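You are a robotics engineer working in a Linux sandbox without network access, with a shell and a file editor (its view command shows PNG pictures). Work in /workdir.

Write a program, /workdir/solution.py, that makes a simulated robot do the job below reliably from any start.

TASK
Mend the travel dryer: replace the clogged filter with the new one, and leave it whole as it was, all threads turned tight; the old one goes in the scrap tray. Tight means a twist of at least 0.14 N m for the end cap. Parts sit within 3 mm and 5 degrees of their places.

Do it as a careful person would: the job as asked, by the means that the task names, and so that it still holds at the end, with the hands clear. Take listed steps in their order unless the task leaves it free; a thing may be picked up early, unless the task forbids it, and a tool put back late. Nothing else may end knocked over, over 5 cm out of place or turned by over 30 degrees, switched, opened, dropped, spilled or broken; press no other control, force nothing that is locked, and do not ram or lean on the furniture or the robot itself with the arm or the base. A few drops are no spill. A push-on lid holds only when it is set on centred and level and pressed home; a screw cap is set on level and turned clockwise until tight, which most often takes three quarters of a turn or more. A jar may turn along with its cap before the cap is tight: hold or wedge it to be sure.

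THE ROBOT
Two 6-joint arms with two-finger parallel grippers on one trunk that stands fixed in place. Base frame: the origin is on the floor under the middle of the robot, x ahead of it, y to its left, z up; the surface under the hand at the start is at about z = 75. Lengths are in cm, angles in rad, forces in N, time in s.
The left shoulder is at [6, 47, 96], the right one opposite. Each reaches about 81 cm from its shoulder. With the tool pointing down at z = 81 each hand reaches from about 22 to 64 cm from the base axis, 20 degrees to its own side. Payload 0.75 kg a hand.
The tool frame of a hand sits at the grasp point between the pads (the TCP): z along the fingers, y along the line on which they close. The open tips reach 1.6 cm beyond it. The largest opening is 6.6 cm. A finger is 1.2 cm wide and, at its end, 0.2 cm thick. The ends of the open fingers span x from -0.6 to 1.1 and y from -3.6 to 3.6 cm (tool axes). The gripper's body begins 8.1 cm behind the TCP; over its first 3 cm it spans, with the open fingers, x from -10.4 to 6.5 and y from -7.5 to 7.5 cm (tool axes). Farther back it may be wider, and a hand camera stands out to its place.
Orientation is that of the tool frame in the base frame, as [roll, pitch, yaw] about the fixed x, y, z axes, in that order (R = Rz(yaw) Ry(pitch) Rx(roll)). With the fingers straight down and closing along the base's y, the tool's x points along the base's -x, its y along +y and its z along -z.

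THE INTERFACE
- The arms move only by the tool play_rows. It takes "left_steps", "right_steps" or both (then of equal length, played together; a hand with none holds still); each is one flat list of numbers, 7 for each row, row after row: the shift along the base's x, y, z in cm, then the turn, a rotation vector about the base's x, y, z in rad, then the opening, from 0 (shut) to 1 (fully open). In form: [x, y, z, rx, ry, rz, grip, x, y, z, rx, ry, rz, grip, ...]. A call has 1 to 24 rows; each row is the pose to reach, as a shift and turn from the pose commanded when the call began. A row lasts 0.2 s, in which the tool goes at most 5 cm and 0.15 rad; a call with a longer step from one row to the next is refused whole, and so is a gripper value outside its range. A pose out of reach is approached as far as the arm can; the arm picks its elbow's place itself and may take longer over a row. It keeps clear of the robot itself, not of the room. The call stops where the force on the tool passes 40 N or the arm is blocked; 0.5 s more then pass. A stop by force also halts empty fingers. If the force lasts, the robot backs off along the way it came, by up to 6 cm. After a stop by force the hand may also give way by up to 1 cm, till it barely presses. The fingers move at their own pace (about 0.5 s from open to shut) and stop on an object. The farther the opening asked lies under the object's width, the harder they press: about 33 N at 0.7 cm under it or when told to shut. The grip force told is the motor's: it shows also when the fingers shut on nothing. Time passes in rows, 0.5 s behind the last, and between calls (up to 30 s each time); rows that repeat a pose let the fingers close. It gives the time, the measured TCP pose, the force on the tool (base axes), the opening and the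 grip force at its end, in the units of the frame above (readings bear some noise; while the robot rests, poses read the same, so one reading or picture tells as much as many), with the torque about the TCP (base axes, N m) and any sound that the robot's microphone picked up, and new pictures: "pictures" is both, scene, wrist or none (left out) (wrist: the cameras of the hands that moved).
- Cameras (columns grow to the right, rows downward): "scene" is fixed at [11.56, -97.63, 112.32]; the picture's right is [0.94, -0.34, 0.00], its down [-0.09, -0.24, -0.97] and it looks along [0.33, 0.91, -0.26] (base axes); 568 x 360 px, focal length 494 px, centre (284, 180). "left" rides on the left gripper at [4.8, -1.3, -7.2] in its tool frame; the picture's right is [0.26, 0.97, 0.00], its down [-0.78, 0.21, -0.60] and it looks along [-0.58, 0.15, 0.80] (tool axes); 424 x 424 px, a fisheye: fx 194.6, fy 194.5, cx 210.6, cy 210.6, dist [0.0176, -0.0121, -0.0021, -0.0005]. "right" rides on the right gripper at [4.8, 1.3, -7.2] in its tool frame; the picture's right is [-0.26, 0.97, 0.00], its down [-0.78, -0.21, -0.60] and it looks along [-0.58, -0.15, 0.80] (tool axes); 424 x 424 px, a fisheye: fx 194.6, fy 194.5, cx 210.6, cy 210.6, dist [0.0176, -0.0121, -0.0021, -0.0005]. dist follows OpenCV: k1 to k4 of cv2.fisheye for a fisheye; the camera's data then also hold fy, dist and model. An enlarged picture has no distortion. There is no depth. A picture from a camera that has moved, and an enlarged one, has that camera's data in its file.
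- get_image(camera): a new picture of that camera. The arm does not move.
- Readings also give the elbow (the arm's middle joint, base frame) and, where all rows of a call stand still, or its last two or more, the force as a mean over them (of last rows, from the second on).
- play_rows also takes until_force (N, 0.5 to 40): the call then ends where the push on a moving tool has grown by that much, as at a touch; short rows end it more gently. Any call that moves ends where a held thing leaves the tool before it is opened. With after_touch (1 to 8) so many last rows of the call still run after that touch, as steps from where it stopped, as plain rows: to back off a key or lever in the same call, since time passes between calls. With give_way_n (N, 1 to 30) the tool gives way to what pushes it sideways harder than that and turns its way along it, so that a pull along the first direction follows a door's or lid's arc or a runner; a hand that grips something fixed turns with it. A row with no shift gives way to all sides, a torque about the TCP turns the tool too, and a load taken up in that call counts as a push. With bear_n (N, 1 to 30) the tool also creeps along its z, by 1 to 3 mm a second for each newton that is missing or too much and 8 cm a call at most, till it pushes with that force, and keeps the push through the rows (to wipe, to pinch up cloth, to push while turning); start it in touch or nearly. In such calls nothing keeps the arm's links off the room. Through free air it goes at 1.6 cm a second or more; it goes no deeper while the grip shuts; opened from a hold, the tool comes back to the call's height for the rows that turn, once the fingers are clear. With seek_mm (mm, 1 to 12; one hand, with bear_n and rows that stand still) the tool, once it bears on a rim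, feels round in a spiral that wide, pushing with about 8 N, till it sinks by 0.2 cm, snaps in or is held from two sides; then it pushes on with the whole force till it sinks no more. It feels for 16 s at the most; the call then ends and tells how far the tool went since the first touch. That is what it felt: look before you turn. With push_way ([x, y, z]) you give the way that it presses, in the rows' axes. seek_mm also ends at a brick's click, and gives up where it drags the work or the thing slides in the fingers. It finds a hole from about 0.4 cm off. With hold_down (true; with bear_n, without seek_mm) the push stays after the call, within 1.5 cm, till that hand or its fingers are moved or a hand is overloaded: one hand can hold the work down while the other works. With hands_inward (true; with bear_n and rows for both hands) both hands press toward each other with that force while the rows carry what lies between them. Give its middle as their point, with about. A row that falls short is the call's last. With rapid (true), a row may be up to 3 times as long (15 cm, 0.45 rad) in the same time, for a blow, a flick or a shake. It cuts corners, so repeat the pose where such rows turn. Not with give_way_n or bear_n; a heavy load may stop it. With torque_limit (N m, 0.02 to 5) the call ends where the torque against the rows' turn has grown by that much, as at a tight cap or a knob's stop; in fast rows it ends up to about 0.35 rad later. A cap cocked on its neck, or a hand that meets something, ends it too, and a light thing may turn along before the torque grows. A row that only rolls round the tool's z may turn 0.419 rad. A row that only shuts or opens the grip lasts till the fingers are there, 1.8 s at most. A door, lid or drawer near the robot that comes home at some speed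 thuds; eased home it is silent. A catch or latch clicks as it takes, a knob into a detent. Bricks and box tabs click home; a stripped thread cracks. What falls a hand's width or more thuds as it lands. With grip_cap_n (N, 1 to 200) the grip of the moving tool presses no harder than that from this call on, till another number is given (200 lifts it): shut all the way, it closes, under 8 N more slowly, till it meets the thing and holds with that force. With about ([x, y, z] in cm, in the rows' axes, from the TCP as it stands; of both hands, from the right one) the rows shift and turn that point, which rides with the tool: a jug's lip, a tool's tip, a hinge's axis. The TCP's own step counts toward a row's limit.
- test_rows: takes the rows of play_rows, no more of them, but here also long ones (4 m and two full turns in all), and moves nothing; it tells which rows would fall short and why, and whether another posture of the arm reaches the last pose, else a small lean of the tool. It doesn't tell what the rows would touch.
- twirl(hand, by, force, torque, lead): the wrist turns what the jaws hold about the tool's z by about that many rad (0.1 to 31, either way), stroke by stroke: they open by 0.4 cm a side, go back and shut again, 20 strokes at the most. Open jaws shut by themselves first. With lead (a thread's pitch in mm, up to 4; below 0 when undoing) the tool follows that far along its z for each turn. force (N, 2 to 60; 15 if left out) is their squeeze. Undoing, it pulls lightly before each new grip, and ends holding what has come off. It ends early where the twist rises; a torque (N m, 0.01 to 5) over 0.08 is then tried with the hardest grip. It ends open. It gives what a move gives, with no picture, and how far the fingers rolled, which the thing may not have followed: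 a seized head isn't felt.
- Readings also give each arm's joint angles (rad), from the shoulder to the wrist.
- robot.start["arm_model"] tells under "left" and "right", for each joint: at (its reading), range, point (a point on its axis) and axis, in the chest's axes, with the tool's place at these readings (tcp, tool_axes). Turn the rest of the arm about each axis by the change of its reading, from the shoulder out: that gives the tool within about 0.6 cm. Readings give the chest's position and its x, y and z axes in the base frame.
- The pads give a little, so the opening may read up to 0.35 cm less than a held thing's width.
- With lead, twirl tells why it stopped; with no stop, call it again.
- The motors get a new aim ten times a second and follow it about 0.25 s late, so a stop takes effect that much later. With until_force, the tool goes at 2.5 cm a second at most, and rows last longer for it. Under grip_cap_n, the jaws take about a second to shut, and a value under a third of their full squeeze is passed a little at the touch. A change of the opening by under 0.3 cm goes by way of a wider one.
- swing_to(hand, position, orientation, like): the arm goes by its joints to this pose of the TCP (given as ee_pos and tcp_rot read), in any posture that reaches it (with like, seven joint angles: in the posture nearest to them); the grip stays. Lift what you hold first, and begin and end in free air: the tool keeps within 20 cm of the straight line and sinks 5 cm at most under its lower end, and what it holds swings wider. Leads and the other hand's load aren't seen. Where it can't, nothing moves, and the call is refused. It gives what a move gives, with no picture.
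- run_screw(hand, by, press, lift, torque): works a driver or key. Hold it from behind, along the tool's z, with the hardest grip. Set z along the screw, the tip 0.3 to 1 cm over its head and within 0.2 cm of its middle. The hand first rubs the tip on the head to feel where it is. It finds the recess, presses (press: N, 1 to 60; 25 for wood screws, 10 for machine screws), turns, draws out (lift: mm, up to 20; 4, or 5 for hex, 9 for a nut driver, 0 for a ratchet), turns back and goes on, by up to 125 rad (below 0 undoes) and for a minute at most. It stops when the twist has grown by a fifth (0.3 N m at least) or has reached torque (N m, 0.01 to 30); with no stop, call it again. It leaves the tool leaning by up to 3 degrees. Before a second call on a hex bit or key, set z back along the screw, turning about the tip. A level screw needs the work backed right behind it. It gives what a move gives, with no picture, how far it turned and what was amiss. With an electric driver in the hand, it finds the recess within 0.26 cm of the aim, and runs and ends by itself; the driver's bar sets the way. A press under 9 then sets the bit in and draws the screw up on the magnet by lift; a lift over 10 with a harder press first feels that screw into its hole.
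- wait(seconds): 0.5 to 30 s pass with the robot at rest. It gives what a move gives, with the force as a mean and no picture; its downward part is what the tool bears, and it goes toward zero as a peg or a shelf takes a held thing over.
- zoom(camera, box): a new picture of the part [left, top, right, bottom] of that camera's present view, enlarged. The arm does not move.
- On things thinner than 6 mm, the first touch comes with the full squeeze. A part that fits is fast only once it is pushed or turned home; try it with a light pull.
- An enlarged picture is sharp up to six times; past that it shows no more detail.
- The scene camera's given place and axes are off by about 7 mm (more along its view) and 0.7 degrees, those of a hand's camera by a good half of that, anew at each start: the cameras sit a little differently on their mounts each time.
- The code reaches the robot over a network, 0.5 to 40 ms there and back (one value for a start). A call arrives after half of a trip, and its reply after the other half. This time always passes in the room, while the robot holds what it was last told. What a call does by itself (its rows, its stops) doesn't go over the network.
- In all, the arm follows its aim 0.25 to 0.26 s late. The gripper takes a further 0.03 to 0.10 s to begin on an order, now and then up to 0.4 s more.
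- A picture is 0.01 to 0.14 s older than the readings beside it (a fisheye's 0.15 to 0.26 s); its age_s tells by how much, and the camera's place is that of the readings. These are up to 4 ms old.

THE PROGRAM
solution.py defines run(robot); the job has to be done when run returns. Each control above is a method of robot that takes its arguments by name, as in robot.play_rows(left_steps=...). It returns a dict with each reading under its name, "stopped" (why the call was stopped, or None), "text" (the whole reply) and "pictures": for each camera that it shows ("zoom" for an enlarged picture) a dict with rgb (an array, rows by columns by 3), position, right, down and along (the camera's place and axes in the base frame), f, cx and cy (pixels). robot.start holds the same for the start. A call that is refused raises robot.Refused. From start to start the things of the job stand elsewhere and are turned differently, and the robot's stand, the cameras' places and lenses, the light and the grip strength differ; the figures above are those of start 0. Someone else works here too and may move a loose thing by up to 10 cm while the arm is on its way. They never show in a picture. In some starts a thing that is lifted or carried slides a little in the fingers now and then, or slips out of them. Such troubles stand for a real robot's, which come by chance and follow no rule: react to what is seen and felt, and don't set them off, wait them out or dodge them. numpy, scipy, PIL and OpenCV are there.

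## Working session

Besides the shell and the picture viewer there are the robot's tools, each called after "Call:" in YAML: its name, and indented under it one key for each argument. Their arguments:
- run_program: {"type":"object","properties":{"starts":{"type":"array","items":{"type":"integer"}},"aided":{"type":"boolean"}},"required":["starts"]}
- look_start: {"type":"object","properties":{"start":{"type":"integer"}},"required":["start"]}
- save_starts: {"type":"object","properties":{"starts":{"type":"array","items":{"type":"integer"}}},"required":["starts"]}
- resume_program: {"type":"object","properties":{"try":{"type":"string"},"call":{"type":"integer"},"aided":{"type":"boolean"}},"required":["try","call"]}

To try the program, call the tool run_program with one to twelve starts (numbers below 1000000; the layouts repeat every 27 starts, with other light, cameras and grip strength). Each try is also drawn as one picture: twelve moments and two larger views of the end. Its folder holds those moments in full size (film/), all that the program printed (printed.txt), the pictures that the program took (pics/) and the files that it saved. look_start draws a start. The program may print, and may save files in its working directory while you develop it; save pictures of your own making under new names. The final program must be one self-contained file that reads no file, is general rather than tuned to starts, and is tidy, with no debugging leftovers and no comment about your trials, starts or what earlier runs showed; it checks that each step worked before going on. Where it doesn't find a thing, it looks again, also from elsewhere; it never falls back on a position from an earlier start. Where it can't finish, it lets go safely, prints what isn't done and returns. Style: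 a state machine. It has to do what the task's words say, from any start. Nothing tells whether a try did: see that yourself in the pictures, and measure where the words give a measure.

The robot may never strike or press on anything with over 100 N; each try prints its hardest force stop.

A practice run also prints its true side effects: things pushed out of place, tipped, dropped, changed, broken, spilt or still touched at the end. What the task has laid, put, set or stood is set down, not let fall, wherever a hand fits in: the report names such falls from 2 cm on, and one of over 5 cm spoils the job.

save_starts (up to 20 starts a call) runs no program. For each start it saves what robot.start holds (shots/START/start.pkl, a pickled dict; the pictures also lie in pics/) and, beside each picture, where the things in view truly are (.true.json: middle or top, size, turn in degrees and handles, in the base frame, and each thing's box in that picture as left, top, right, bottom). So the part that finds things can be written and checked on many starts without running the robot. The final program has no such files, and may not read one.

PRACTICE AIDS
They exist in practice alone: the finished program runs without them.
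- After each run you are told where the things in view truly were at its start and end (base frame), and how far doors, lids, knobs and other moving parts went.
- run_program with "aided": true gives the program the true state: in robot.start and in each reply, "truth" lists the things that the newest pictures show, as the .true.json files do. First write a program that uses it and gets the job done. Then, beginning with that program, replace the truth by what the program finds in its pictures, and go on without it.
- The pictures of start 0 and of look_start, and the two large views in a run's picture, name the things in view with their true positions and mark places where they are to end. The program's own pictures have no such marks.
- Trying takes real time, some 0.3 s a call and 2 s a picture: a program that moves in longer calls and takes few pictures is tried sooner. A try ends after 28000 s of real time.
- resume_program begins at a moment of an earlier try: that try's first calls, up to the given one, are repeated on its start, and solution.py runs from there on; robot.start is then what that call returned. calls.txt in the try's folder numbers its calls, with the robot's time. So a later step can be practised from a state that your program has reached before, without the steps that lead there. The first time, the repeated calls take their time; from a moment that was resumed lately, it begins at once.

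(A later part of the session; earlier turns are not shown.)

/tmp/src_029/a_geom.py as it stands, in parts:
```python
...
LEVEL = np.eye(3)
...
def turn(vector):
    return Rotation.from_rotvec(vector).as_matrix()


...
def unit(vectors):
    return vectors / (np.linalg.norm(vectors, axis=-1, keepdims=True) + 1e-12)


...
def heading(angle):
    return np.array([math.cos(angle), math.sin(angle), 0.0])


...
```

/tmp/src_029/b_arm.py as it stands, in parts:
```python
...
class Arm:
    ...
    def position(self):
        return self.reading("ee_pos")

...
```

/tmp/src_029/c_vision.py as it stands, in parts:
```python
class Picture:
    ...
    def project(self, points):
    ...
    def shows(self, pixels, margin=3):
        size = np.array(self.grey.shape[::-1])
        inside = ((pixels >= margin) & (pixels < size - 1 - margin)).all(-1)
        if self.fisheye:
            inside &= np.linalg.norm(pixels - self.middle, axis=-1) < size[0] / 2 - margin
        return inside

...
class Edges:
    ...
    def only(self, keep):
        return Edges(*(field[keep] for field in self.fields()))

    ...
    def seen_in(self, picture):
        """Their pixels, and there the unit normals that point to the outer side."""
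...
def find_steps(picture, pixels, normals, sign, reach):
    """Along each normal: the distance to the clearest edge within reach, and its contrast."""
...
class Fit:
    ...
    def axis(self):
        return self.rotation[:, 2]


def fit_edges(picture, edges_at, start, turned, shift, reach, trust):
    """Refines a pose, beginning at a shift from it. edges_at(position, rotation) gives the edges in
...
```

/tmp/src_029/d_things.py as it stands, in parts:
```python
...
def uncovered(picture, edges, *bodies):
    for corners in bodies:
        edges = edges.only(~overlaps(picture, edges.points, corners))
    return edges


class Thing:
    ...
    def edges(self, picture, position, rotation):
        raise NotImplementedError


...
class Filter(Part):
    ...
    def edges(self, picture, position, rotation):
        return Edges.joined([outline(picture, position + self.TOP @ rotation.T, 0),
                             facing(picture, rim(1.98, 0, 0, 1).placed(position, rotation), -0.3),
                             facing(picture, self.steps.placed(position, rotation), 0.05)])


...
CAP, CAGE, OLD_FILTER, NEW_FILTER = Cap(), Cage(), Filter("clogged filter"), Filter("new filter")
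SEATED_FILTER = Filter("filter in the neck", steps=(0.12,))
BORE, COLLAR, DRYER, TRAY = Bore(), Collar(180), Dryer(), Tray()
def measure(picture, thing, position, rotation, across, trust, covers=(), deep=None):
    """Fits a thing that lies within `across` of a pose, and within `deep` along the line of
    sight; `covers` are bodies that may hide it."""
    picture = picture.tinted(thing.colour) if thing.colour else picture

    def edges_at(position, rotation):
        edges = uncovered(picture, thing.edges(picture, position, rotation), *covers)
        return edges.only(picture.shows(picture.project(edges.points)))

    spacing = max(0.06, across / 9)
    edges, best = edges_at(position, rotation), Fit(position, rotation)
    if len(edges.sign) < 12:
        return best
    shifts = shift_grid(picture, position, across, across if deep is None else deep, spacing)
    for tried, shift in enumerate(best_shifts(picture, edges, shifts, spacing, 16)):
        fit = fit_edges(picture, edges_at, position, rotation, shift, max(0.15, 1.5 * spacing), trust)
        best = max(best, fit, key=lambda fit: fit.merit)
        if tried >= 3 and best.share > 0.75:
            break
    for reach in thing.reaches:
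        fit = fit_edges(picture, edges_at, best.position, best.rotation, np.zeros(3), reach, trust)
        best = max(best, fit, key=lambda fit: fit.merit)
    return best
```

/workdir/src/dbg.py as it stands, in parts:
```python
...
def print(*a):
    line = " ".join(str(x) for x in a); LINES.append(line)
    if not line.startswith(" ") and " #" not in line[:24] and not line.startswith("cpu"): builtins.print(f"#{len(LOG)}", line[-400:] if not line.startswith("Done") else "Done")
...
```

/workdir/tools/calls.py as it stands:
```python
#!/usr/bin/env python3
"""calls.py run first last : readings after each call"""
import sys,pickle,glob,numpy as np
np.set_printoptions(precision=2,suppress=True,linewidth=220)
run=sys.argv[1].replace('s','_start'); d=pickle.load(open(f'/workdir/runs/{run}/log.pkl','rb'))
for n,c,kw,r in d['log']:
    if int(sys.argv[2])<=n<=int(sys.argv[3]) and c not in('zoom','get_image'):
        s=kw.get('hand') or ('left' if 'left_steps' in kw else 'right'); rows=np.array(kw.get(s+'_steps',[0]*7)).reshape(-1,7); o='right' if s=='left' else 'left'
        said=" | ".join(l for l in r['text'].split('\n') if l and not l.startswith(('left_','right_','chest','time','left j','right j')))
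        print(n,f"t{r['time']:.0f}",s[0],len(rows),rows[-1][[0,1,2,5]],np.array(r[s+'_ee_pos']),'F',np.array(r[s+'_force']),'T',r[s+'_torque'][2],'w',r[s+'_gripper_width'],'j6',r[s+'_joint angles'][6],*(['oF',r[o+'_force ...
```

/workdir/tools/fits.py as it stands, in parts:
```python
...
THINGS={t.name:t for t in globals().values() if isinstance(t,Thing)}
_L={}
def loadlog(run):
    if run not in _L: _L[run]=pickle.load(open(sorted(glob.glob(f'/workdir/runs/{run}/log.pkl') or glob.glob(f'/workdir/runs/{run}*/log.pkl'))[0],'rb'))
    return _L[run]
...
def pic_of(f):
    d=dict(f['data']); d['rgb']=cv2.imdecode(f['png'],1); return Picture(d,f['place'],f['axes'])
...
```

```bash
cd /workdir; cat tools/refit.py; cat tools/robust.py; grep -n "#24[0-5]" runs/030_start899994/debug.txt | cut -c1-200; sed -n '/put_cap_back/,/Trouble/p' runs/030_start899994/debug.txt | head -30 | cut -c1-200
```

```text
#!/usr/bin/env python3
"""refit.py run [name filter]"""
import sys,time; A=sys.argv[1:]; __name__='m'
exec(open('/workdir/tools/fits.py').read())
np.set_printoptions(precision=2)
for f in loadfits(A[0]):
    if len(A)<2 or A[1] in f['thing']:
        p=pic_of(f); th=THINGS[f['thing']]
        if A[0]=='018' and f['n'] in (141,144,147,204,222): th=SEATED_FILTER
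        t=time.time(); r=measure(p,th,*f['args'])
        print(f['n'],th.name,np.degrees(f['fit'][1][:2,2]).round(1),round(f['fit'][2],2),'-> d',r.position-f['fit'][0],np.degrees(r.axis[:2]).round(1),round(r.share,2),{k:round(v,1) for k,v in (r.shares or {}).items()},'m',round(r.merit,2),'t',round(time.time()-t,2))
#!/usr/bin/env python3
"""robust.py: perturbs the expected pose of logged fits and counts how often measure finds the best-known one"""
import sys,time,collections; A=sys.argv[1:]; __name__='m'
exec(open('/workdir/tools/fits.py').read())
def cases(runs):
    for run_ in runs:
        for f in loadfits(run_):
            th=THINGS.get(f['thing'])
            if th is None or not isinstance(th,(Part,Bore)): continue
            if run_=='018' and f['n'] in (141,144,147,204,222): th=SEATED_FILTER
            yield run_,f,th
def evaluate(runs,every=1,n=4,names=None):
    rng=np.random.default_rng(0); tally=collections.defaultdict(lambda:[0,0,0.]); bad=[]
    for k,(run_,f,th) in enumerate(cases(runs)):
        if names and not any(x in th.name for x in names): continue
        if k%every and not (run_=='020' and f['n']==15): continue
        p=pic_of(f); pos,rot,across,trust,covers,deep=f['args']
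        if run_=='020' and f['n']==15: pos=pos+[.09,-.05,0]
        elif f['fit'][2]>0.6: pos=f['fit'][0]
        t=time.time(); out=[measure(p,th,pos+(rng.uniform(-.6,.6,3)*across if i else 0),rot,across,trust,covers,deep) for i in range(n)]
        best=max(out,key=lambda r:r.merit); miss=sum(norm(r.position-best.position)>0.08 for r in out)
        T=tally[th.name]; T[0]+=n; T[1]+=miss; T[2]+=time.time()-t
        if miss or best.share<0.6: bad.append((run_,f['n'],miss,round(best.share,2)))
    print({k:(v[0],v[1],round(v[2]/v[0],2)) for k,v in tally.items()}); print(bad)
if len(A) and A[0]=='go': evaluate(A[1].split(','),int(A[2]),names=A[3:])
178:  #242 see end cap: [29.61 20.22 78.13] d=[ 0.27  0.05 -0.31] tilt=[0.2 0.2] share=0.90 
180:  #244 see end cap: [29.91 19.95 78.73] d=[ 0.28 -0.3   0.61] tilt=[-0.4 -0.2] share=0.06 
182:recover #244 t=440
put_cap_back #236 t=429
  #242 see end cap: [29.61 20.22 78.13] d=[ 0.27  0.05 -0.31] tilt=[0.2 0.2] share=0.90 
    lean left [ 0.4 -1.2 -0. ] [29.63 20.25 78.13]
  #244 see end cap: [29.91 19.95 78.73] d=[ 0.28 -0.3   0.61] tilt=[-0.4 -0.2] share=0.06 
Trouble: the end cap is not under the left hand
put_cap_back #261 t=467
  #266 see end cap: [30.91 22.57 78.77] d=[-0.86 -0.43  0.65] tilt=[-1.1  0.1] share=0.04 
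  #267 see end cap: [26.56 20.77 77.51] d=[ 0.48  0.08 -0.62] tilt=[0.5 0.1] share=0.02 
find_part #267 t=477 end cap
  #270 see end cap: [35.79 13.2  78.03] d=[ 0.32 -0.35 -0.37] tilt=[-0.   0.3] share=0.91 
  #273 see end cap: [35.72 13.64 78.14] d=[ 0.28  0.09 -0.26] tilt=[0.  0.1] share=0.90 
    lean left [ 0.5 -1.2 -0. ] [35.72 13.64 78.14]
  #275 see end cap: [35.73 13.65 78.18] d=[0.   0.   0.03] tilt=[-0.1 -0. ] share=0.90 
  #277 see end cap: [35.74 13.65 78.2 ] d=[0.02 0.   0.02] tilt=[-0.1 -0. ] share=0.90 
    #278 t=495 l {'grip_cap_n': 24} p=[35.7  13.65 77.4 ] F=[-0.4, 0.7, 0.0] T=[0.06, -0.02, 0.01] w=5.81 gf=19.8 j6=0.803 
put_on_dryer #279 t=497 mesh cage end cap
hold #279 t=497
    #280 t=500 r swing_to p=[ 19.59 -13.45  96.15] F=[1.8, 1.0, 1.8] T=[0.0, 0.15, 0.05] w=6.57 gf=0.1 j6=-0.627 
  #281 see dryer: [30.91  0.8  92.18] d=[-0.39  0.17  0.38] tilt=[-0.2  0.4] share=0.84 yaw=-129 
  #281 see dryer: [30.92  0.8  92.17] d=[-0.92  0.7   0.37] tilt=[-0.2  0.4] share=0.83 yaw=-129 
    lean right [-1.5  1.  -0.1] [30.9   0.82 92.23]
  #284 see dryer: [30.55  1.05 92.39] d=[-0.35  0.22  0.16] tilt=[ 0.3 -0.5] share=0.70 yaw=-129 
  #284 see dryer: [30.55  1.05 92.4 ] d=[-0.89  0.74  0.17] tilt=[ 0.3 -0.5] share=0.74 yaw=-129 
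    #287 t=514 r {'grip_cap_n': 200} p=[23.49 -7.69 87.94] F=[0.6, 0.5, -0.6] T=[0.35, -0.14, 0.16] w=2.94 gf=32.7 j6=-0.206 
  #290 see end cap: [ 31.48   0.63 100.1 ] d=[-0.01  0.02 -0.  ] tilt=[-0.5  0.4] share=0.91 
    load True [-0.03  0.02 -0.8 ] [ 0.1 -0.2] 5.81
  #290 see dryer's neck: [31.4   0.39 91.6 ] d=[ 0.1  -0.23 -0.  ] tilt=[-0. -0.] share=1.00 
  #292 see end cap: [31.3   0.62 98.2 ] d=[-0. -0.  0.] tilt=[-0.1 -0.2] share=0.91 
    load True [-0.03  0.02 -0.8 ] [ 0.1 -0.2] 5.81
  #292 see dryer's neck: [31.37  0.48 91.6 ] d=[-0.03  0.09  0.  ] tilt=[0. 0.] share=1.00 
```

```bash
cd /workdir; python3 tools/fits.py 4 360 030s899994:242 030s899994:244 030s899994:270 030s899994:273 -r; python3 tools/calls.py 030s899994 237 246 | cut -c1-220; ls runs/030_start899994; cat runs/030_start899994/printed.txt | tail
```

```text
237 t432 l 4 [0.   0.   4.82 0.  ] [ 31.34   0.45 100.3 ] F [-1.8  2.5 -3.1] T 0.01 w 6.51 j6 1.066 
238 t434 l 9 [-1.73 19.99  0.7  -0.01] [ 29.69  20.52 102.31] F [ 3.  -4.7  1.8] T 0.05 w 6.51 j6 0.824 
239 t435 l 3 [-0.08 -0.08 -1.31 -0.01] [ 29.66  20.38 100.98] F [0.7 0.7 0.2] T 0.01 w 6.51 j6 0.824 
240 t438 l 8 [ -0.05   0.06 -16.29   0.  ] [29.31 20.78 84.95] F [-2.5  2.9  0.3] T -0.05 w 6.51 j6 0.817 
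243 t440 l 7 [ 0.32 -0.53 -4.17  0.  ] [29.55 20.23 80.54] F [ 0.4 -1.3  0. ] T 0.07 w 6.51 j6 0.81 
245 t442 l 3 [0. 0. 0. 0.] [29.55 20.23 80.54] F [ 0.6 -0.8  0.9] T 0.03 w 6.51 j6 0.81 
246 t445 l 11 [0. 0. 5. 0.] [29.6  20.17 85.37] F [ 0.3 -1.3 -1.2] T 0.07 w 6.51 j6 0.815 
calls.txt
debug.txt
film
film.png
log.pkl
pics
printed.txt
solution.py
#130 Trouble: the filter in the neck is not where it was
#244 Trouble: the end cap is not under the left hand
#345 Done
```

View /tmp/m.png

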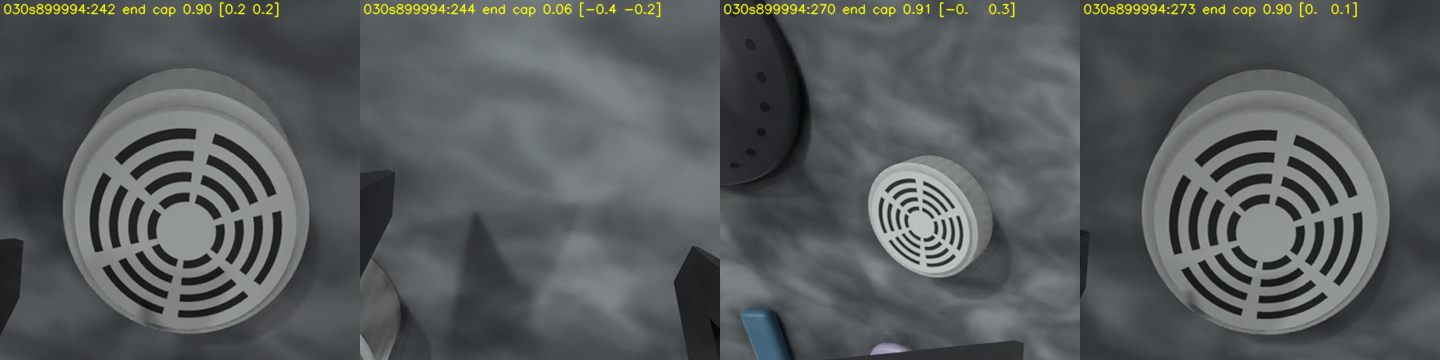

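```bash
cd /workdir; cat tools/moved.py tools/slides.py; python3 tools/slides.py 030 | cut -c1-250; python3 tools/moved.py 030 2>&1 | tail -30 | cut -c1-200
```

```text
#!/usr/bin/env python3
"""moved.py glob: things that moved between pictures while no hand was near (aided runs)"""
import sys,pickle,glob,numpy as np
np.set_printoptions(precision=1,suppress=True)
for f in sorted(glob.glob(f'/workdir/runs/{sys.argv[1]}*/log.pkl')):
    d=pickle.load(open(f,'rb')); last={}; near={}
    for n,c,kw,r in [(0,'',{},d['start'])]+d['log']:
        for name,(m,p) in last.items():
            near[name]=min(near.get(name,99),*(np.linalg.norm(np.array(r[s+'_ee_pos'])-p) for s in('left','right')))
        if c in('','zoom','get_image'):
            for t in r.get('truth',[]):
                if 'centre' in t:
                    p=np.array(t['centre']); k=t['name']
                    if k in last and np.linalg.norm(p-last[k][1])>0.8 and near.get(k,99)>8.5: print(f.split('/')[-2],k,last[k],n,p,round(near[k]))
                    last[k]=(n,p); near[k]=min(np.linalg.norm(np.array(r[s+'_ee_pos'])-p) for s in('left','right'))
#!/usr/bin/env python3
import sys,glob,re,numpy as np
np.set_printoptions(precision=1,suppress=True,linewidth=200)
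for f in sorted(glob.glob(f'/workdir/runs/{sys.argv[1]}_*/debug.txt')):
    L=open(f).read().split('\n'); nf=[]; groups=[]
    for l in L:
        m=re.match(r'  #(\d+) see new filter: \[(.*?)\].*share=([\d.]+)',l)
        if m and float(m[3])>0.6:
            p=np.array(m[2].split(),float)
            if p[2]<80.5: nf.append(p)
        if 'grip_cap_n\': 24' in l: groups.append([])
        if l.startswith('    load') and groups: groups[-1].append([float(x) for x in re.findall(r'-?\d+\.\d*',l)])
    print(f.split('/')[-2],'filter moved',round(np.linalg.norm((nf[0]-nf[-1])[:2]),1) if nf else None,' '.join(f"[{g[0][0]:.1f},{g[0][2]:.1f} d{np.ptp(np.array(g)[:,[0,2]],axis=0).max():.1f} t{np.ptp(np.array(g)[:,3]):.0f}]" for g in groups if g))
030_start1015 filter moved 1.4 [0.1,-0.3 d0.0 t0] [-0.1,0.2 d0.0 t0] [-0.3,0.9 d0.0 t1] [0.0,1.0 d0.0 t0] [-0.1,0.3 d0.0 t0] [-0.1,-0.8 d0.0 t0]
030_start11116 filter moved 0.5 [0.1,-0.5 d0.0 t0] [-0.0,0.5 d0.0 t0] [-0.2,0.7 d0.0 t1] [-0.0,0.6 d0.0 t0] [-0.1,0.3 d0.0 t1] [-0.1,-0.7 d0.0 t0]
030_start139 filter moved 0.2 [0.0,-0.7 d0.0 t0] [0.0,0.3 d0.0 t0] [-0.2,0.7 d0.0 t0] [0.1,0.4 d0.0 t0] [-0.2,0.2 d0.0 t0] [-0.1,-0.6 d0.0 t1]
030_start210003 filter moved 1.9 [0.0,-0.7 d0.0 t0] [-0.1,0.4 d0.0 t0] [-0.2,0.9 d0.0 t0] [-0.0,0.6 d0.0 t0] [0.1,0.4 d0.0 t0] [0.1,-0.7 d0.0 t0]
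030_start27074 filter moved 4.2 [0.1,-0.5 d0.0 t0] [-0.0,0.2 d0.0 t0] [-0.4,0.9 d0.0 t0] [-0.1,0.5 d0.0 t0] [-0.1,0.3 d0.0 t0] [-0.1,-0.7 d0.0 t0]
030_start312 filter moved 0.0 [0.1,-0.7 d0.0 t0] [0.0,0.4 d0.0 t0]
030_start324052 filter moved 0.6 [0.0,-0.7 d0.0 t0] [0.1,0.2 d0.0 t0] [-0.3,0.8 d0.0 t0] [-0.1,0.5 d0.0 t0] [-0.1,0.2 d0.0 t0] [-0.1,-0.7 d0.0 t1]
030_start4068 filter moved 2.1 [0.1,-0.7 d0.0 t0] [-0.1,0.2 d0.0 t0] [-0.0,0.9 d0.0 t0] [-0.1,0.5 d0.0 t0] [-0.1,0.3 d0.0 t0] [-0.0,-0.7 d0.0 t1]
030_start540054 filter moved 0.2 [-0.0,-0.2 d0.0 t0] [0.1,0.6 d0.0 t0] [-0.2,0.8 d0.0 t0] [-0.0,0.5 d0.0 t0] [-0.1,0.5 d0.0 t0] [-0.1,-0.6 d0.0 t1]
030_start809974 filter moved 0.7 [0.1,-0.8 d0.0 t0] [0.1,0.3 d0.0 t0] [-0.2,0.6 d0.0 t0] [0.1,0.4 d0.0 t0] [-0.0,0.3 d0.0 t0] [-0.1,-0.6 d0.0 t0]
030_start81103 filter moved 3.9 [-0.1,-0.7 d0.0 t0] [-0.0,0.3 d0.0 t0] [-0.1,0.8 d0.0 t0] [-0.0,0.5 d0.0 t0] [0.0,0.3 d0.0 t2] [0.0,-0.7 d0.0 t1]
030_start899994 filter moved 1.0 [0.1,-0.6 d0.0 t0] [0.0,0.2 d0.0 t0] [-0.1,0.6 d0.0 t0] [0.0,0.5 d0.0 t0] [0.0,0.4 d0.0 t0] [-0.0,-0.8 d0.0 t1]
```

```bash
cd /workdir; rm -rf /tmp/src_030; cp -r src /tmp/src_030; python3 - <<'E'
import re
p='src/d_things.py'; s=open(p).read()
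old='''    for reach in thing.reaches:
        fit = fit_edges(picture, edges_at, best.position, best.rotation, np.zeros(3), reach, trust)
        best = max(best, fit, key=lambda fit: fit.merit)
    return best
'''
new='''    for reach in thing.reaches:
        fit = fit_edges(picture, edges_at, best.position, best.rotation, np.zeros(3), reach, trust)
        best = max(best, fit, key=lambda fit: fit.merit)
    if isinstance(thing, Part) and 0.3 < best.share < 0.75:
        place, turned, sight = best.position, best.rotation, unit(best.position - picture.place)
        jolts = [(turn(0.07 * heading(way * math.pi / 2)), 0.0) for way in range(4)] + [(LEVEL, -0.4), (LEVEL, 0.4)]
        for tip, farther in jolts:
            fit = fit_edges(picture, edges_at, place, tip @ turned, farther * sight, 0.15, trust)
            best = max(best, fit, key=lambda fit: fit.merit)
    return best
'''
assert old in s; open(p,'w').write(s.replace(old,new))
E
cat > /tmp/t2.py <<'E'
import sys
R=sys.argv[1]; sys.argv=['x']
__name__='m'
exec(open('/workdir/tools/fits.py').read())
import time
for d in sorted(glob.glob(f'/workdir/runs/{R}_*')):
    run=d.split('/')[-1]; L=loadlog(run)
    for f in L['fits']:
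        th=THINGS[f['thing']]
        if isinstance(th,Part) and 0.25<f['fit'][2]<0.75:
            p=pic_of(f); a=list(f['args']); r=measure(p,th,*a)
            if abs(r.share-f['fit'][2])>0.04: print(run,f['n'],th.name,f"{f['fit'][2]:.2f}->{r.share:.2f} d={(r.position-f['fit'][0]).round(2)} tilt={np.degrees(f['fit'][1][:2,2]).round(1)}->{np.degrees(r.axis[:2]).round(1)}",flush=True)
    _L.clear()
E
(python3 /tmp/t2.py 029 > /tmp/o29.txt &  python3 /tmp/t2.py 030 > /tmp/o30.txt; wait); cat /tmp/o29.txt /tmp/o30.txt
```

```text
029_start29 163 new filter 0.43->0.50 d=[ 0.13  0.03 -0.53] tilt=[-0.9 -1. ]->[-0.1 -1. ]
029_start29 163 new filter 0.43->0.49 d=[ 0.06  0.01 -0.18] tilt=[-22.    4.3]->[-28.7   6.7]
029_start29 165 new filter 0.33->0.41 d=[-0.02  0.03 -0.07] tilt=[12.6  1.5]->[9.5 2. ]
029_start29 167 new filter 0.34->0.49 d=[ 0.07  0.07 -0.09] tilt=[14.4 -2.3]->[13.1 -0.2]
029_start29 169 filter in the neck 0.39->0.47 d=[-0.04 -0.06  0.13] tilt=[-19.5  -8.5]->[-17.1 -14.3]
029_start33 158 new filter 0.43->0.49 d=[ 0.24  0.02 -0.78] tilt=[10.9  1.4]->[14.8  1.4]
029_start35 161 new filter 0.44->0.71 d=[ 0.15  0.04 -0.08] tilt=[-3.2 -0.7]->[-0.1  0. ]
029_start35 161 new filter 0.36->0.43 d=[ 0.17  0.   -0.11] tilt=[11.9  1.9]->[13.6  1.2]
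029_start35 161 new filter 0.38->0.42 d=[ 0.04 -0.02 -0.05] tilt=[-9.5  2.4]->[-8.8  1.8]
029_start35 163 filter in the neck 0.33->0.43 d=[-0.03  0.    0.05] tilt=[ 6.9 -3.6]->[ 1.6 -4.7]
029_start35 163 filter in the neck 0.38->0.43 d=[ 0.06  0.02 -0.05] tilt=[-27.3  10.4]->[-24.7   9.5]
029_start37 154 new filter 0.44->0.64 d=[ 0.15  0.03 -0.06] tilt=[-3.5 -1.8]->[-0.4 -1.2]
029_start39 157 new filter 0.37->0.45 d=[ 0.22  0.15 -0.96] tilt=[8.6 2.7]->[10.5  3.9]
029_start40 19 new filter 0.36->0.42 d=[ 0.32 -1.33 -1.63] tilt=[-0.5 -2.2]->[ 0.5 -5.9]
030_start1015 17 new filter 0.43->0.53 d=[0.89 0.1  1.72] tilt=[ 5.4 -1.3]->[11.6 -0.6]
030_start11116 191 mesh cage 0.38->0.51 d=[-0.2   0.1  -0.03] tilt=[ 6.8 -3.4]->[ 1.6 -2. ]
030_start210003 165 new filter 0.40->0.44 d=[-0.03 -0.   -0.22] tilt=[16.2 -2. ]->[13.7 -3.1]
030_start312 127 filter in the neck 0.56->0.51 d=[ 0.16  0.03 -0.31] tilt=[-1.5 -3.4]->[-3.3  1. ]
030_start312 175 mesh cage 0.32->0.40 d=[ 0.   -0.01 -0.24] tilt=[-2.1  5. ]->[0.5 1.7]
030_start809974 191 mesh cage 0.70->0.81 d=[ 0.    0.   -0.04] tilt=[0.1 0.1]->[ 1.1 -0.3]
030_start81103 166 new filter 0.38->0.46 d=[ 0.19  0.14 -0.78] tilt=[8.8 0.6]->[10.   3.1]
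030_start81103 172 new filter 0.37->0.43 d=[ 0.01 -0.03 -0.03] tilt=[11.5  2. ]->[11.5  0.6]
030_start81103 172 new filter 0.41->0.49 d=[-0.1  -0.06 -0.13] tilt=[-10.5  -0.6]->[-18.7   1.9]
030_start899994 15 new filter 0.35->0.39 d=[ 0.4  -0.28 -0.96] tilt=[-2.5  0.3]->[-5.2  5.2]
030_start899994 129 filter in the neck 0.35->0.47 d=[ 0.12 -0.02 -0.01] tilt=[-3.3  7.9]->[-10.1  -0.3]
030_start899994 144 mesh cage 0.39->0.45 d=[-0.16 -0.05  0.48] tilt=[-1.6  2.4]->[3.5 1.6]
```

```bash
cd /workdir; python3 tools/fits.py 3 480 030s899994:126 030s899994:153 030s312:127 -f && cp /tmp/m.png /tmp/m1.png; python3 tools/fits.py 3 480 030s899994:126 030s899994:153 030s312:127 -r; python3 -c "
import cv2,numpy as np
cv2.imwrite('/tmp/m.png',np.vstack([cv2.imread('/tmp/m1.png'),cv2.imread('/tmp/m.png')]))"
```

```text
(no output)
```

View /tmp/m.png

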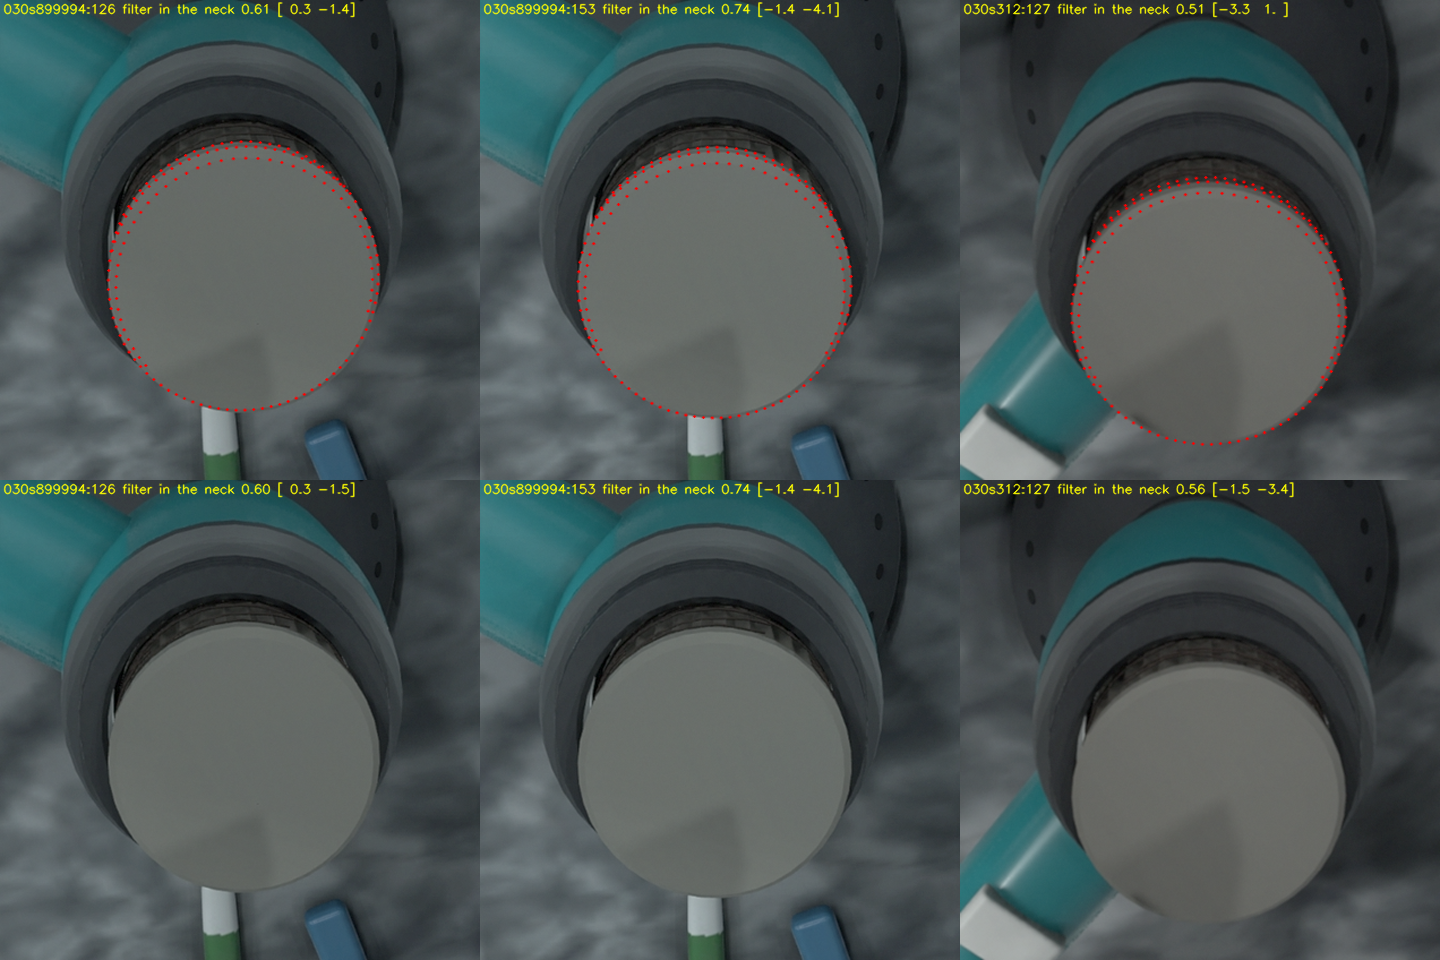

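```bash
cd /workdir; cp /tmp/src_030/d_things.py src/d_things.py; cat > /tmp/t3.py <<'E'
import sys
R=sys.argv[1]; sys.argv=['x']
__name__='m'
exec(open('/workdir/tools/fits.py').read())
out=[]
for d in sorted(glob.glob(f'/workdir/runs/{R}_*')):
    run=d.split('/')[-1]; L=loadlog(run)
    for f in L['fits']:
        th=THINGS[f['thing']]
        if isinstance(th,(Filter,Cage)):
            p=pic_of(f); pos,rot,sh=f['fit']; covers=f['args'][4]
            def edges_at(position,rotation):
                e=uncovered(p,th.edges(p,position,rotation),*covers); return e.only(p.shows(p.project(e.points)))
            e=edges_at(pos,rot)
            if len(e.sign)<12: continue
            px,nm=e.seen_in(p); off,st=find_steps(p,px,nm,e.sign,2.0); ag=(abs(off)<0.9)&(st>0.015)
            out.append((run,f['n'],th.name,sh,{int(g):round(float(ag[e.group==g].mean()),2) for g in np.unique(e.group)},f['args'][2],np.degrees(rot[:2,2]).round(1)))
    _L.clear()
pickle.dump(out,open(f'/tmp/sh{R}.pkl','wb'))
E
(python3 /tmp/t3.py 029 &  python3 /tmp/t3.py 030; wait); python3 - <<'E'
import pickle,numpy as np
o=pickle.load(open('/tmp/sh029.pkl','rb'))+pickle.load(open('/tmp/sh030.pkl','rb'))
for name in ('filter in the neck','new filter','clogged filter','mesh cage'):
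    a=np.array([(x[3],x[4].get(0,0)) for x in o if x[2]==name])
    good=a[a[:,0]>0.6]; print(name,len(good),'share pct',np.percentile(good[:,0],[0,2,10,50]).round(2),'outline pct',np.percentile(good[:,1],[0,2,10,50]).round(2))
for x in o:
    if x[3]<0.66 and x[4].get(0,0)>0.55: print(x[0][4:],x[1],x[2],round(x[3],2),x[4],x[5],x[6])
E
```

```text
filter in the neck 138 share pct [0.63 0.74 0.77 0.83] outline pct [0.58 0.68 0.76 0.88]
new filter 217 share pct [0.6  0.64 0.68 0.77] outline pct [0.45 0.57 0.66 0.78]
clogged filter 69 share pct [0.72 0.74 0.82 0.88] outline pct [0.69 0.75 0.9  0.96]
mesh cage 336 share pct [0.64 0.71 0.75 0.84] outline pct [0.5  0.57 0.63 0.78]
start11 13 new filter 0.65 {0: 0.58, 1: 0.62, 2: 0.98, 3: 0.37, 4: 0.81} 0.45 [ 0.3 -0.7]
start11 159 new filter 0.52 {0: 0.6, 1: 0.3, 2: 0.6} 1.2 [-11.2 -14.1]
start11 176 mesh cage 0.64 {0: 0.59, 1: 0.69, 2: 0.73} 0.6 [-0.3  0.2]
start11 192 mesh cage 0.65 {0: 0.63, 1: 0.65, 2: 0.67} 1.2 [-11.5  -7.6]
start29 13 new filter 0.55 {0: 0.66, 1: 0.0, 2: 1.0, 3: 1.0, 4: 0.26} 0.45 [1. 0.]
start29 15 new filter 0.34 {0: 0.63, 1: 0.1, 2: 0.37, 3: 0.17, 4: 0.19} 0.45 [-0.  -3.3]
start33 158 new filter 0.51 {0: 0.59, 1: 0.3} 1.2 [-14.8  -5.4]
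start34 113 filter in the neck 0.63 {0: 0.98, 1: 0.26, 2: 0.15} 0.9 [-1.1  0.4]
start35 163 filter in the neck 0.56 {0: 0.58, 1: 0.41} 1.4 [-7.  -7.7]
start39 13 new filter 0.64 {0: 0.77, 1: 0.0, 2: 0.94, 3: 0.97, 4: 0.94} 0.45 [-0.   1.2]
start39 157 new filter 0.49 {0: 0.64, 1: 0.32} 1.2 [-25.9  -2.1]
start40 15 new filter 0.56 {0: 1.0, 1: 0.01} 0.45 [-0.2 -2.1]
start5 13 new filter 0.58 {0: 0.63, 1: 0.36, 2: 0.12, 3: 0.79, 4: 1.0} 0.45 [ 0.1 -1.6]
start5 15 new filter 0.48 {0: 0.6, 1: 0.36, 2: 0.3, 3: 0.45, 4: 0.39} 0.45 [-5.1 -0.4]
start53 13 new filter 0.55 {0: 0.64, 1: 0.09, 2: 0.95, 3: 1.0, 4: 0.08} 0.45 [-1.  -3.4]
start1015 13 new filter 0.57 {0: 0.7, 1: 0.0, 2: 0.97, 3: 1.0, 4: 0.42} 0.45 [2.4 0.4]
start1015 179 new filter 0.65 {0: 0.58, 1: 0.69, 2: 0.94, 3: 0.17, 4: 1.0} 0.5 [-1.4 -1.3]
start1015 179 new filter 0.65 {0: 0.58, 1: 0.66, 2: 0.94, 3: 0.17, 4: 1.0} 1.4 [-1.4 -1.3]
start1015 179 new filter 0.49 {0: 0.63, 1: 0.23} 1.2 [-17.  -3.]
start11116 13 new filter 0.61 {0: 0.68, 1: 0.12, 2: 1.0, 3: 0.97, 4: 0.47} 0.45 [-0.2  0.5]
start11116 191 mesh cage 0.38 {0: 0.57, 1: 0.0, 2: 0.1} 1.2 [ 6.8 -3.4]
start11116 191 mesh cage 0.59 {0: 0.59, 1: 0.56} 1.2 [-13.1  -1.3]
start27074 96 mesh cage 0.4 {0: 0.59, 1: 0.14, 2: 0.0} 1.2 [11.7  6.3]
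start312 13 new filter 0.56 {0: 0.88, 1: 0.01} 0.45 [-1.4  1.7]
start312 20 new filter 0.59 {0: 0.89, 1: 0.0, 2: 0.92, 3: 0.54, 4: 0.69} 0.45 [-0.7  0.3]
start312 28 new filter 0.62 {0: 0.77, 1: 0.0, 2: 1.0, 3: 0.82, 4: 0.91} 0.45 [-0.8  1.3]
start312 213 filter in the neck 0.58 {0: 0.57, 1: 0.58, 2: 0.55} 0.9 [-1.1 -3.7]
start312 215 filter in the neck 0.57 {0: 0.56, 1: 0.56, 2: 0.64} 0.45 [-1.3 -3.4]
start4068 157 new filter 0.55 {0: 0.62, 1: 0.33} 1.2 [-16.    1.4]
start540054 13 new filter 0.6 {0: 0.64, 1: 0.29, 2: 1.0, 3: 0.21, 4: 1.0} 0.45 [-1.4  0.8]
start540054 154 new filter 0.5 {0: 0.6, 1: 0.35} 1.2 [-17.9  -0.3]
start809974 94 mesh cage 0.35 {0: 0.61, 1: 0.0, 2: 0.0} 1.2 [5.8 2.8]
start899994 14 new filter 0.58 {0: 0.68, 1: 0.0, 2: 1.0, 3: 1.0, 4: 0.39} 0.45 [1.6 0.4]
start899994 126 filter in the neck 0.6 {0: 0.73, 1: 0.24, 2: 0.75} 0.9 [ 0.3 -1.5]
start899994 128 filter in the neck 0.58 {0: 0.72, 1: 0.2, 2: 0.72} 0.45 [ 0.6 -1.7]
```

```bash
cd /workdir; cat > /tmp/t4.py <<'E'
import sys
R=sys.argv[1]; sys.argv=['x']
__name__='m'
exec(open('/workdir/tools/fits.py').read())
def at_level(p,pos,z): return p.place+(pos-p.place)*(z-p.place[2])/(pos[2]-p.place[2])
for d in sorted(glob.glob(f'/workdir/runs/{R}_*'))[:8]:
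    run=d.split('/')[-1]; L=loadlog(run); done=set()
    for f in L['fits']:
        th=THINGS[f['thing']]
        if th in (BORE,SEATED_FILTER,CAGE) and f['fit'][2]>0.65 and f['args'][2] in (0.45,0.9) and th not in done and 91<f['fit'][0][2]<95:
            done.add(th); p=pic_of(f); pos=f['fit'][0]; neck=pos[2]-th.seat; line=[]
            for o in (CAGE,SEATED_FILTER,BORE):
                if o is not th:
                    m=at_level(p,pos,neck+o.seat); r=measure(p,o,m,LEVEL,0.45,(1,1,1,.08,.08,1e-4),f['args'][4],1.3)
                    line.append(f"{o.name[:6]} {r.share:.2f} { {k:round(v,2) for k,v in r.shares.items()} } dz{r.position[2]-m[2]:.1f}")
            print(run[4:],f['n'],th.name[:6],'|',' | '.join(line),flush=True)
    _L.clear()
E
(python3 /tmp/t4.py 029 > /tmp/o29.txt &  python3 /tmp/t4.py 030 > /tmp/o30.txt; wait); cat /tmp/o29.txt /tmp/o30.txt | sort -k3,3 -s
```

```text
start11 145 empty  | mesh c 0.55 {0: 0.42, 1: 0.82, 2: 0.52} dz-0.0 | filter 0.63 {0: 0.68, 1: 0.28, 2: 1.0} dz-1.0
start17 142 empty  | mesh c 0.56 {0: 0.42, 1: 0.75, 2: 0.73} dz-0.1 | filter 0.63 {0: 0.71, 1: 0.22, 2: 1.0} dz-1.0
start21 153 empty  | mesh c 0.49 {0: 0.37, 1: 0.8, 2: 0.36} dz-0.1 | filter 0.62 {0: 0.68, 1: 0.24, 2: 1.0} dz-1.0
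start29 145 empty  | mesh c 0.47 {0: 0.36, 1: 0.76, 2: 0.35} dz-0.0 | filter 0.66 {0: 0.96, 1: 0.33, 2: 0.33} dz-1.0
start33 144 empty  | mesh c 0.46 {0: 0.41, 1: 0.62, 2: 0.3} dz-0.0 | filter 0.60 {0: 0.66, 1: 0.23, 2: 1.0} dz-1.0
start34 143 empty  | mesh c 0.48 {0: 0.48, 1: 0.51, 2: 0.43} dz0.3 | filter 0.63 {0: 0.72, 1: 0.19, 2: 1.0} dz-1.0
start35 142 empty  | mesh c 0.43 {0: 0.42, 1: 0.52, 2: 0.3} dz0.2 | filter 0.66 {0: 0.77, 1: 0.23, 2: 1.0} dz-1.0
start37 138 empty  | mesh c 0.53 {0: 0.41, 1: 0.76, 2: 0.53} dz-0.1 | filter 0.60 {0: 0.64, 1: 0.27, 2: 1.0} dz-1.0
start1015 159 empty  | mesh c 0.47 {0: 0.52, 1: 0.41, 2: 0.4} dz0.2 | filter 0.73 {0: 0.82, 1: 0.35, 2: 1.0} dz-1.0
start11116 141 empty  | mesh c 0.46 {0: 0.39, 1: 0.5, 2: 0.68} dz0.2 | filter 0.65 {0: 0.73, 1: 0.26, 2: 1.0} dz-1.0
start139 138 empty  | mesh c 0.52 {0: 0.38, 1: 0.78, 2: 0.55} dz0.0 | filter 0.68 {0: 0.73, 1: 0.35, 2: 1.0} dz-1.0
start210003 149 empty  | mesh c 0.54 {0: 0.44, 1: 0.75, 2: 0.48} dz0.1 | filter 0.67 {0: 0.72, 1: 0.32, 2: 1.0} dz-1.0
start27074 144 empty  | mesh c 0.45 {0: 0.48, 1: 0.43, 2: 0.35} dz0.2 | filter 0.65 {0: 0.76, 1: 0.22, 2: 1.0} dz-1.0
start324052 146 empty  | mesh c 0.45 {0: 0.49, 1: 0.44, 2: 0.3} dz0.3 | filter 0.64 {0: 0.73, 1: 0.2, 2: 1.0} dz-1.0
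start4068 143 empty  | mesh c 0.46 {0: 0.48, 1: 0.44, 2: 0.45} dz0.2 | filter 0.65 {0: 0.72, 1: 0.28, 2: 1.0} dz-1.0
start11 115 filter | mesh c 0.59 {0: 0.51, 1: 0.79, 2: 0.56} dz-1.6 | empty  0.17 {0: 0.17} dz1.0
start17 111 filter | mesh c 0.48 {0: 0.51, 1: 0.42, 2: 0.48} dz0.0 | empty  0.44 {0: 0.44} dz0.9
start21 124 filter | mesh c 0.64 {0: 0.6, 1: 0.81, 2: 0.48} dz-1.6 | empty  0.15 {0: 0.15} dz1.2
start29 115 filter | mesh c 0.57 {0: 0.51, 1: 0.86, 2: 0.27} dz-1.7 | empty  0.14 {0: 0.14} dz1.1
start33 115 filter | mesh c 0.55 {0: 0.62, 1: 0.37, 2: 0.61} dz-1.5 | empty  0.61 {0: 0.61} dz0.9
start35 112 filter | mesh c 0.44 {0: 0.3, 1: 0.88, 2: 0.24} dz-1.3 | empty  0.74 {0: 0.74} dz0.7
start37 108 filter | mesh c 0.60 {0: 0.56, 1: 0.9, 2: 0.32} dz-1.3 | empty  0.19 {0: 0.19} dz2.1
start1015 126 filter | mesh c 0.52 {0: 0.62, 1: 0.53, 2: 0.21} dz-1.3 | empty  0.71 {0: 0.71} dz0.8
start11116 111 filter | mesh c 0.48 {0: 0.49, 1: 0.63, 2: 0.24} dz-1.4 | empty  0.56 {0: 0.56} dz0.7
start139 110 filter | mesh c 0.53 {0: 0.46, 1: 0.76, 2: 0.44} dz-1.5 | empty  0.36 {0: 0.36} dz0.9
start210003 117 filter | mesh c 0.55 {0: 0.52, 1: 0.41, 2: 0.86} dz-1.5 | empty  0.17 {0: 0.17} dz0.8
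start27074 111 filter | mesh c 0.52 {0: 0.54, 1: 0.65, 2: 0.25} dz-1.2 | empty  0.69 {0: 0.69} dz0.9
start312 147 filter | mesh c 0.54 {0: 0.54, 1: 0.64, 2: 0.35} dz-1.9 | empty  0.26 {0: 0.26} dz2.0
start324052 118 filter | mesh c 0.57 {0: 0.63, 1: 0.63, 2: 0.31} dz-1.4 | empty  0.32 {0: 0.32} dz1.3
start4068 110 filter | mesh c 0.65 {0: 0.62, 1: 0.84, 2: 0.44} dz-1.6 | empty  0.24 {0: 0.24} dz0.9
start11 88 mesh c | filter 0.55 {0: 0.68, 1: 0.3, 2: 0.61} dz2.0 | empty  0.96 {0: 0.96} dz2.7
start17 85 mesh c | filter 0.53 {0: 0.69, 1: 0.33, 2: 0.27} dz1.8 | empty  0.94 {0: 0.94} dz2.6
start21 96 mesh c | filter 0.51 {0: 0.61, 1: 0.31, 2: 0.58} dz2.0 | empty  0.99 {0: 0.99} dz2.7
start29 90 mesh c | filter 0.48 {0: 0.48, 1: 0.39, 2: 0.8} dz2.1 | empty  0.90 {0: 0.9} dz2.7
start33 87 mesh c | filter 0.53 {0: 0.56, 1: 0.38, 2: 1.0} dz1.9 | empty  0.94 {0: 0.94} dz2.6
start34 88 mesh c | filter 0.52 {0: 0.69, 1: 0.29, 2: 0.32} dz1.8 | empty  0.94 {0: 0.94} dz2.6
start35 85 mesh c | filter 0.52 {0: 0.7, 1: 0.22, 2: 0.56} dz1.8 | empty  0.92 {0: 0.92} dz2.7
start37 83 mesh c | filter 0.55 {0: 0.69, 1: 0.27, 2: 0.75} dz1.8 | empty  0.94 {0: 0.94} dz2.6
start1015 98 mesh c | filter 0.51 {0: 0.64, 1: 0.27, 2: 0.45} dz1.8 | empty  0.93 {0: 0.93} dz2.6
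start11116 85 mesh c | filter 0.50 {0: 0.62, 1: 0.3} dz1.8 | empty  0.86 {0: 0.86} dz2.6
start139 83 mesh c | filter 0.53 {0: 0.68, 1: 0.29, 2: 0.43} dz1.8 | empty  0.90 {0: 0.9} dz2.7
start210003 92 mesh c | filter 0.51 {0: 0.61, 1: 0.29, 2: 0.61} dz1.9 | empty  1.00 {0: 1.0} dz2.7
start27074 84 mesh c | filter 0.52 {0: 0.66, 1: 0.29} dz1.9 | empty  0.89 {0: 0.89} dz2.6
start312 101 mesh c | filter 0.53 {0: 0.66, 1: 0.39, 2: 0.29} dz1.8 | empty  0.93 {0: 0.93} dz2.6
start324052 89 mesh c | filter 0.51 {0: 0.5, 1: 0.45, 2: 0.71} dz2.0 | empty  0.94 {0: 0.94} dz2.6
start4068 83 mesh c | filter 0.50 {0: 0.64, 1: 0.24, 2: 0.53} dz1.8 | empty  0.94 {0: 0.94} dz2.6
```

```bash
cd /workdir; python3 tools/fits.py 5 290 030s1015:159 030s139:138 029s29:145 029s34:143 030s27074:144 030s1015:126 030s312:147 029s33:115 029s34:113 030s4068:110 030s1015:98 030s312:101 029s29:90 029s34:88 030s4068:83 030s312:13 030s312:20 029s40:15 030s899994:14 029s5:13 -r
```

```text
(no output)
```

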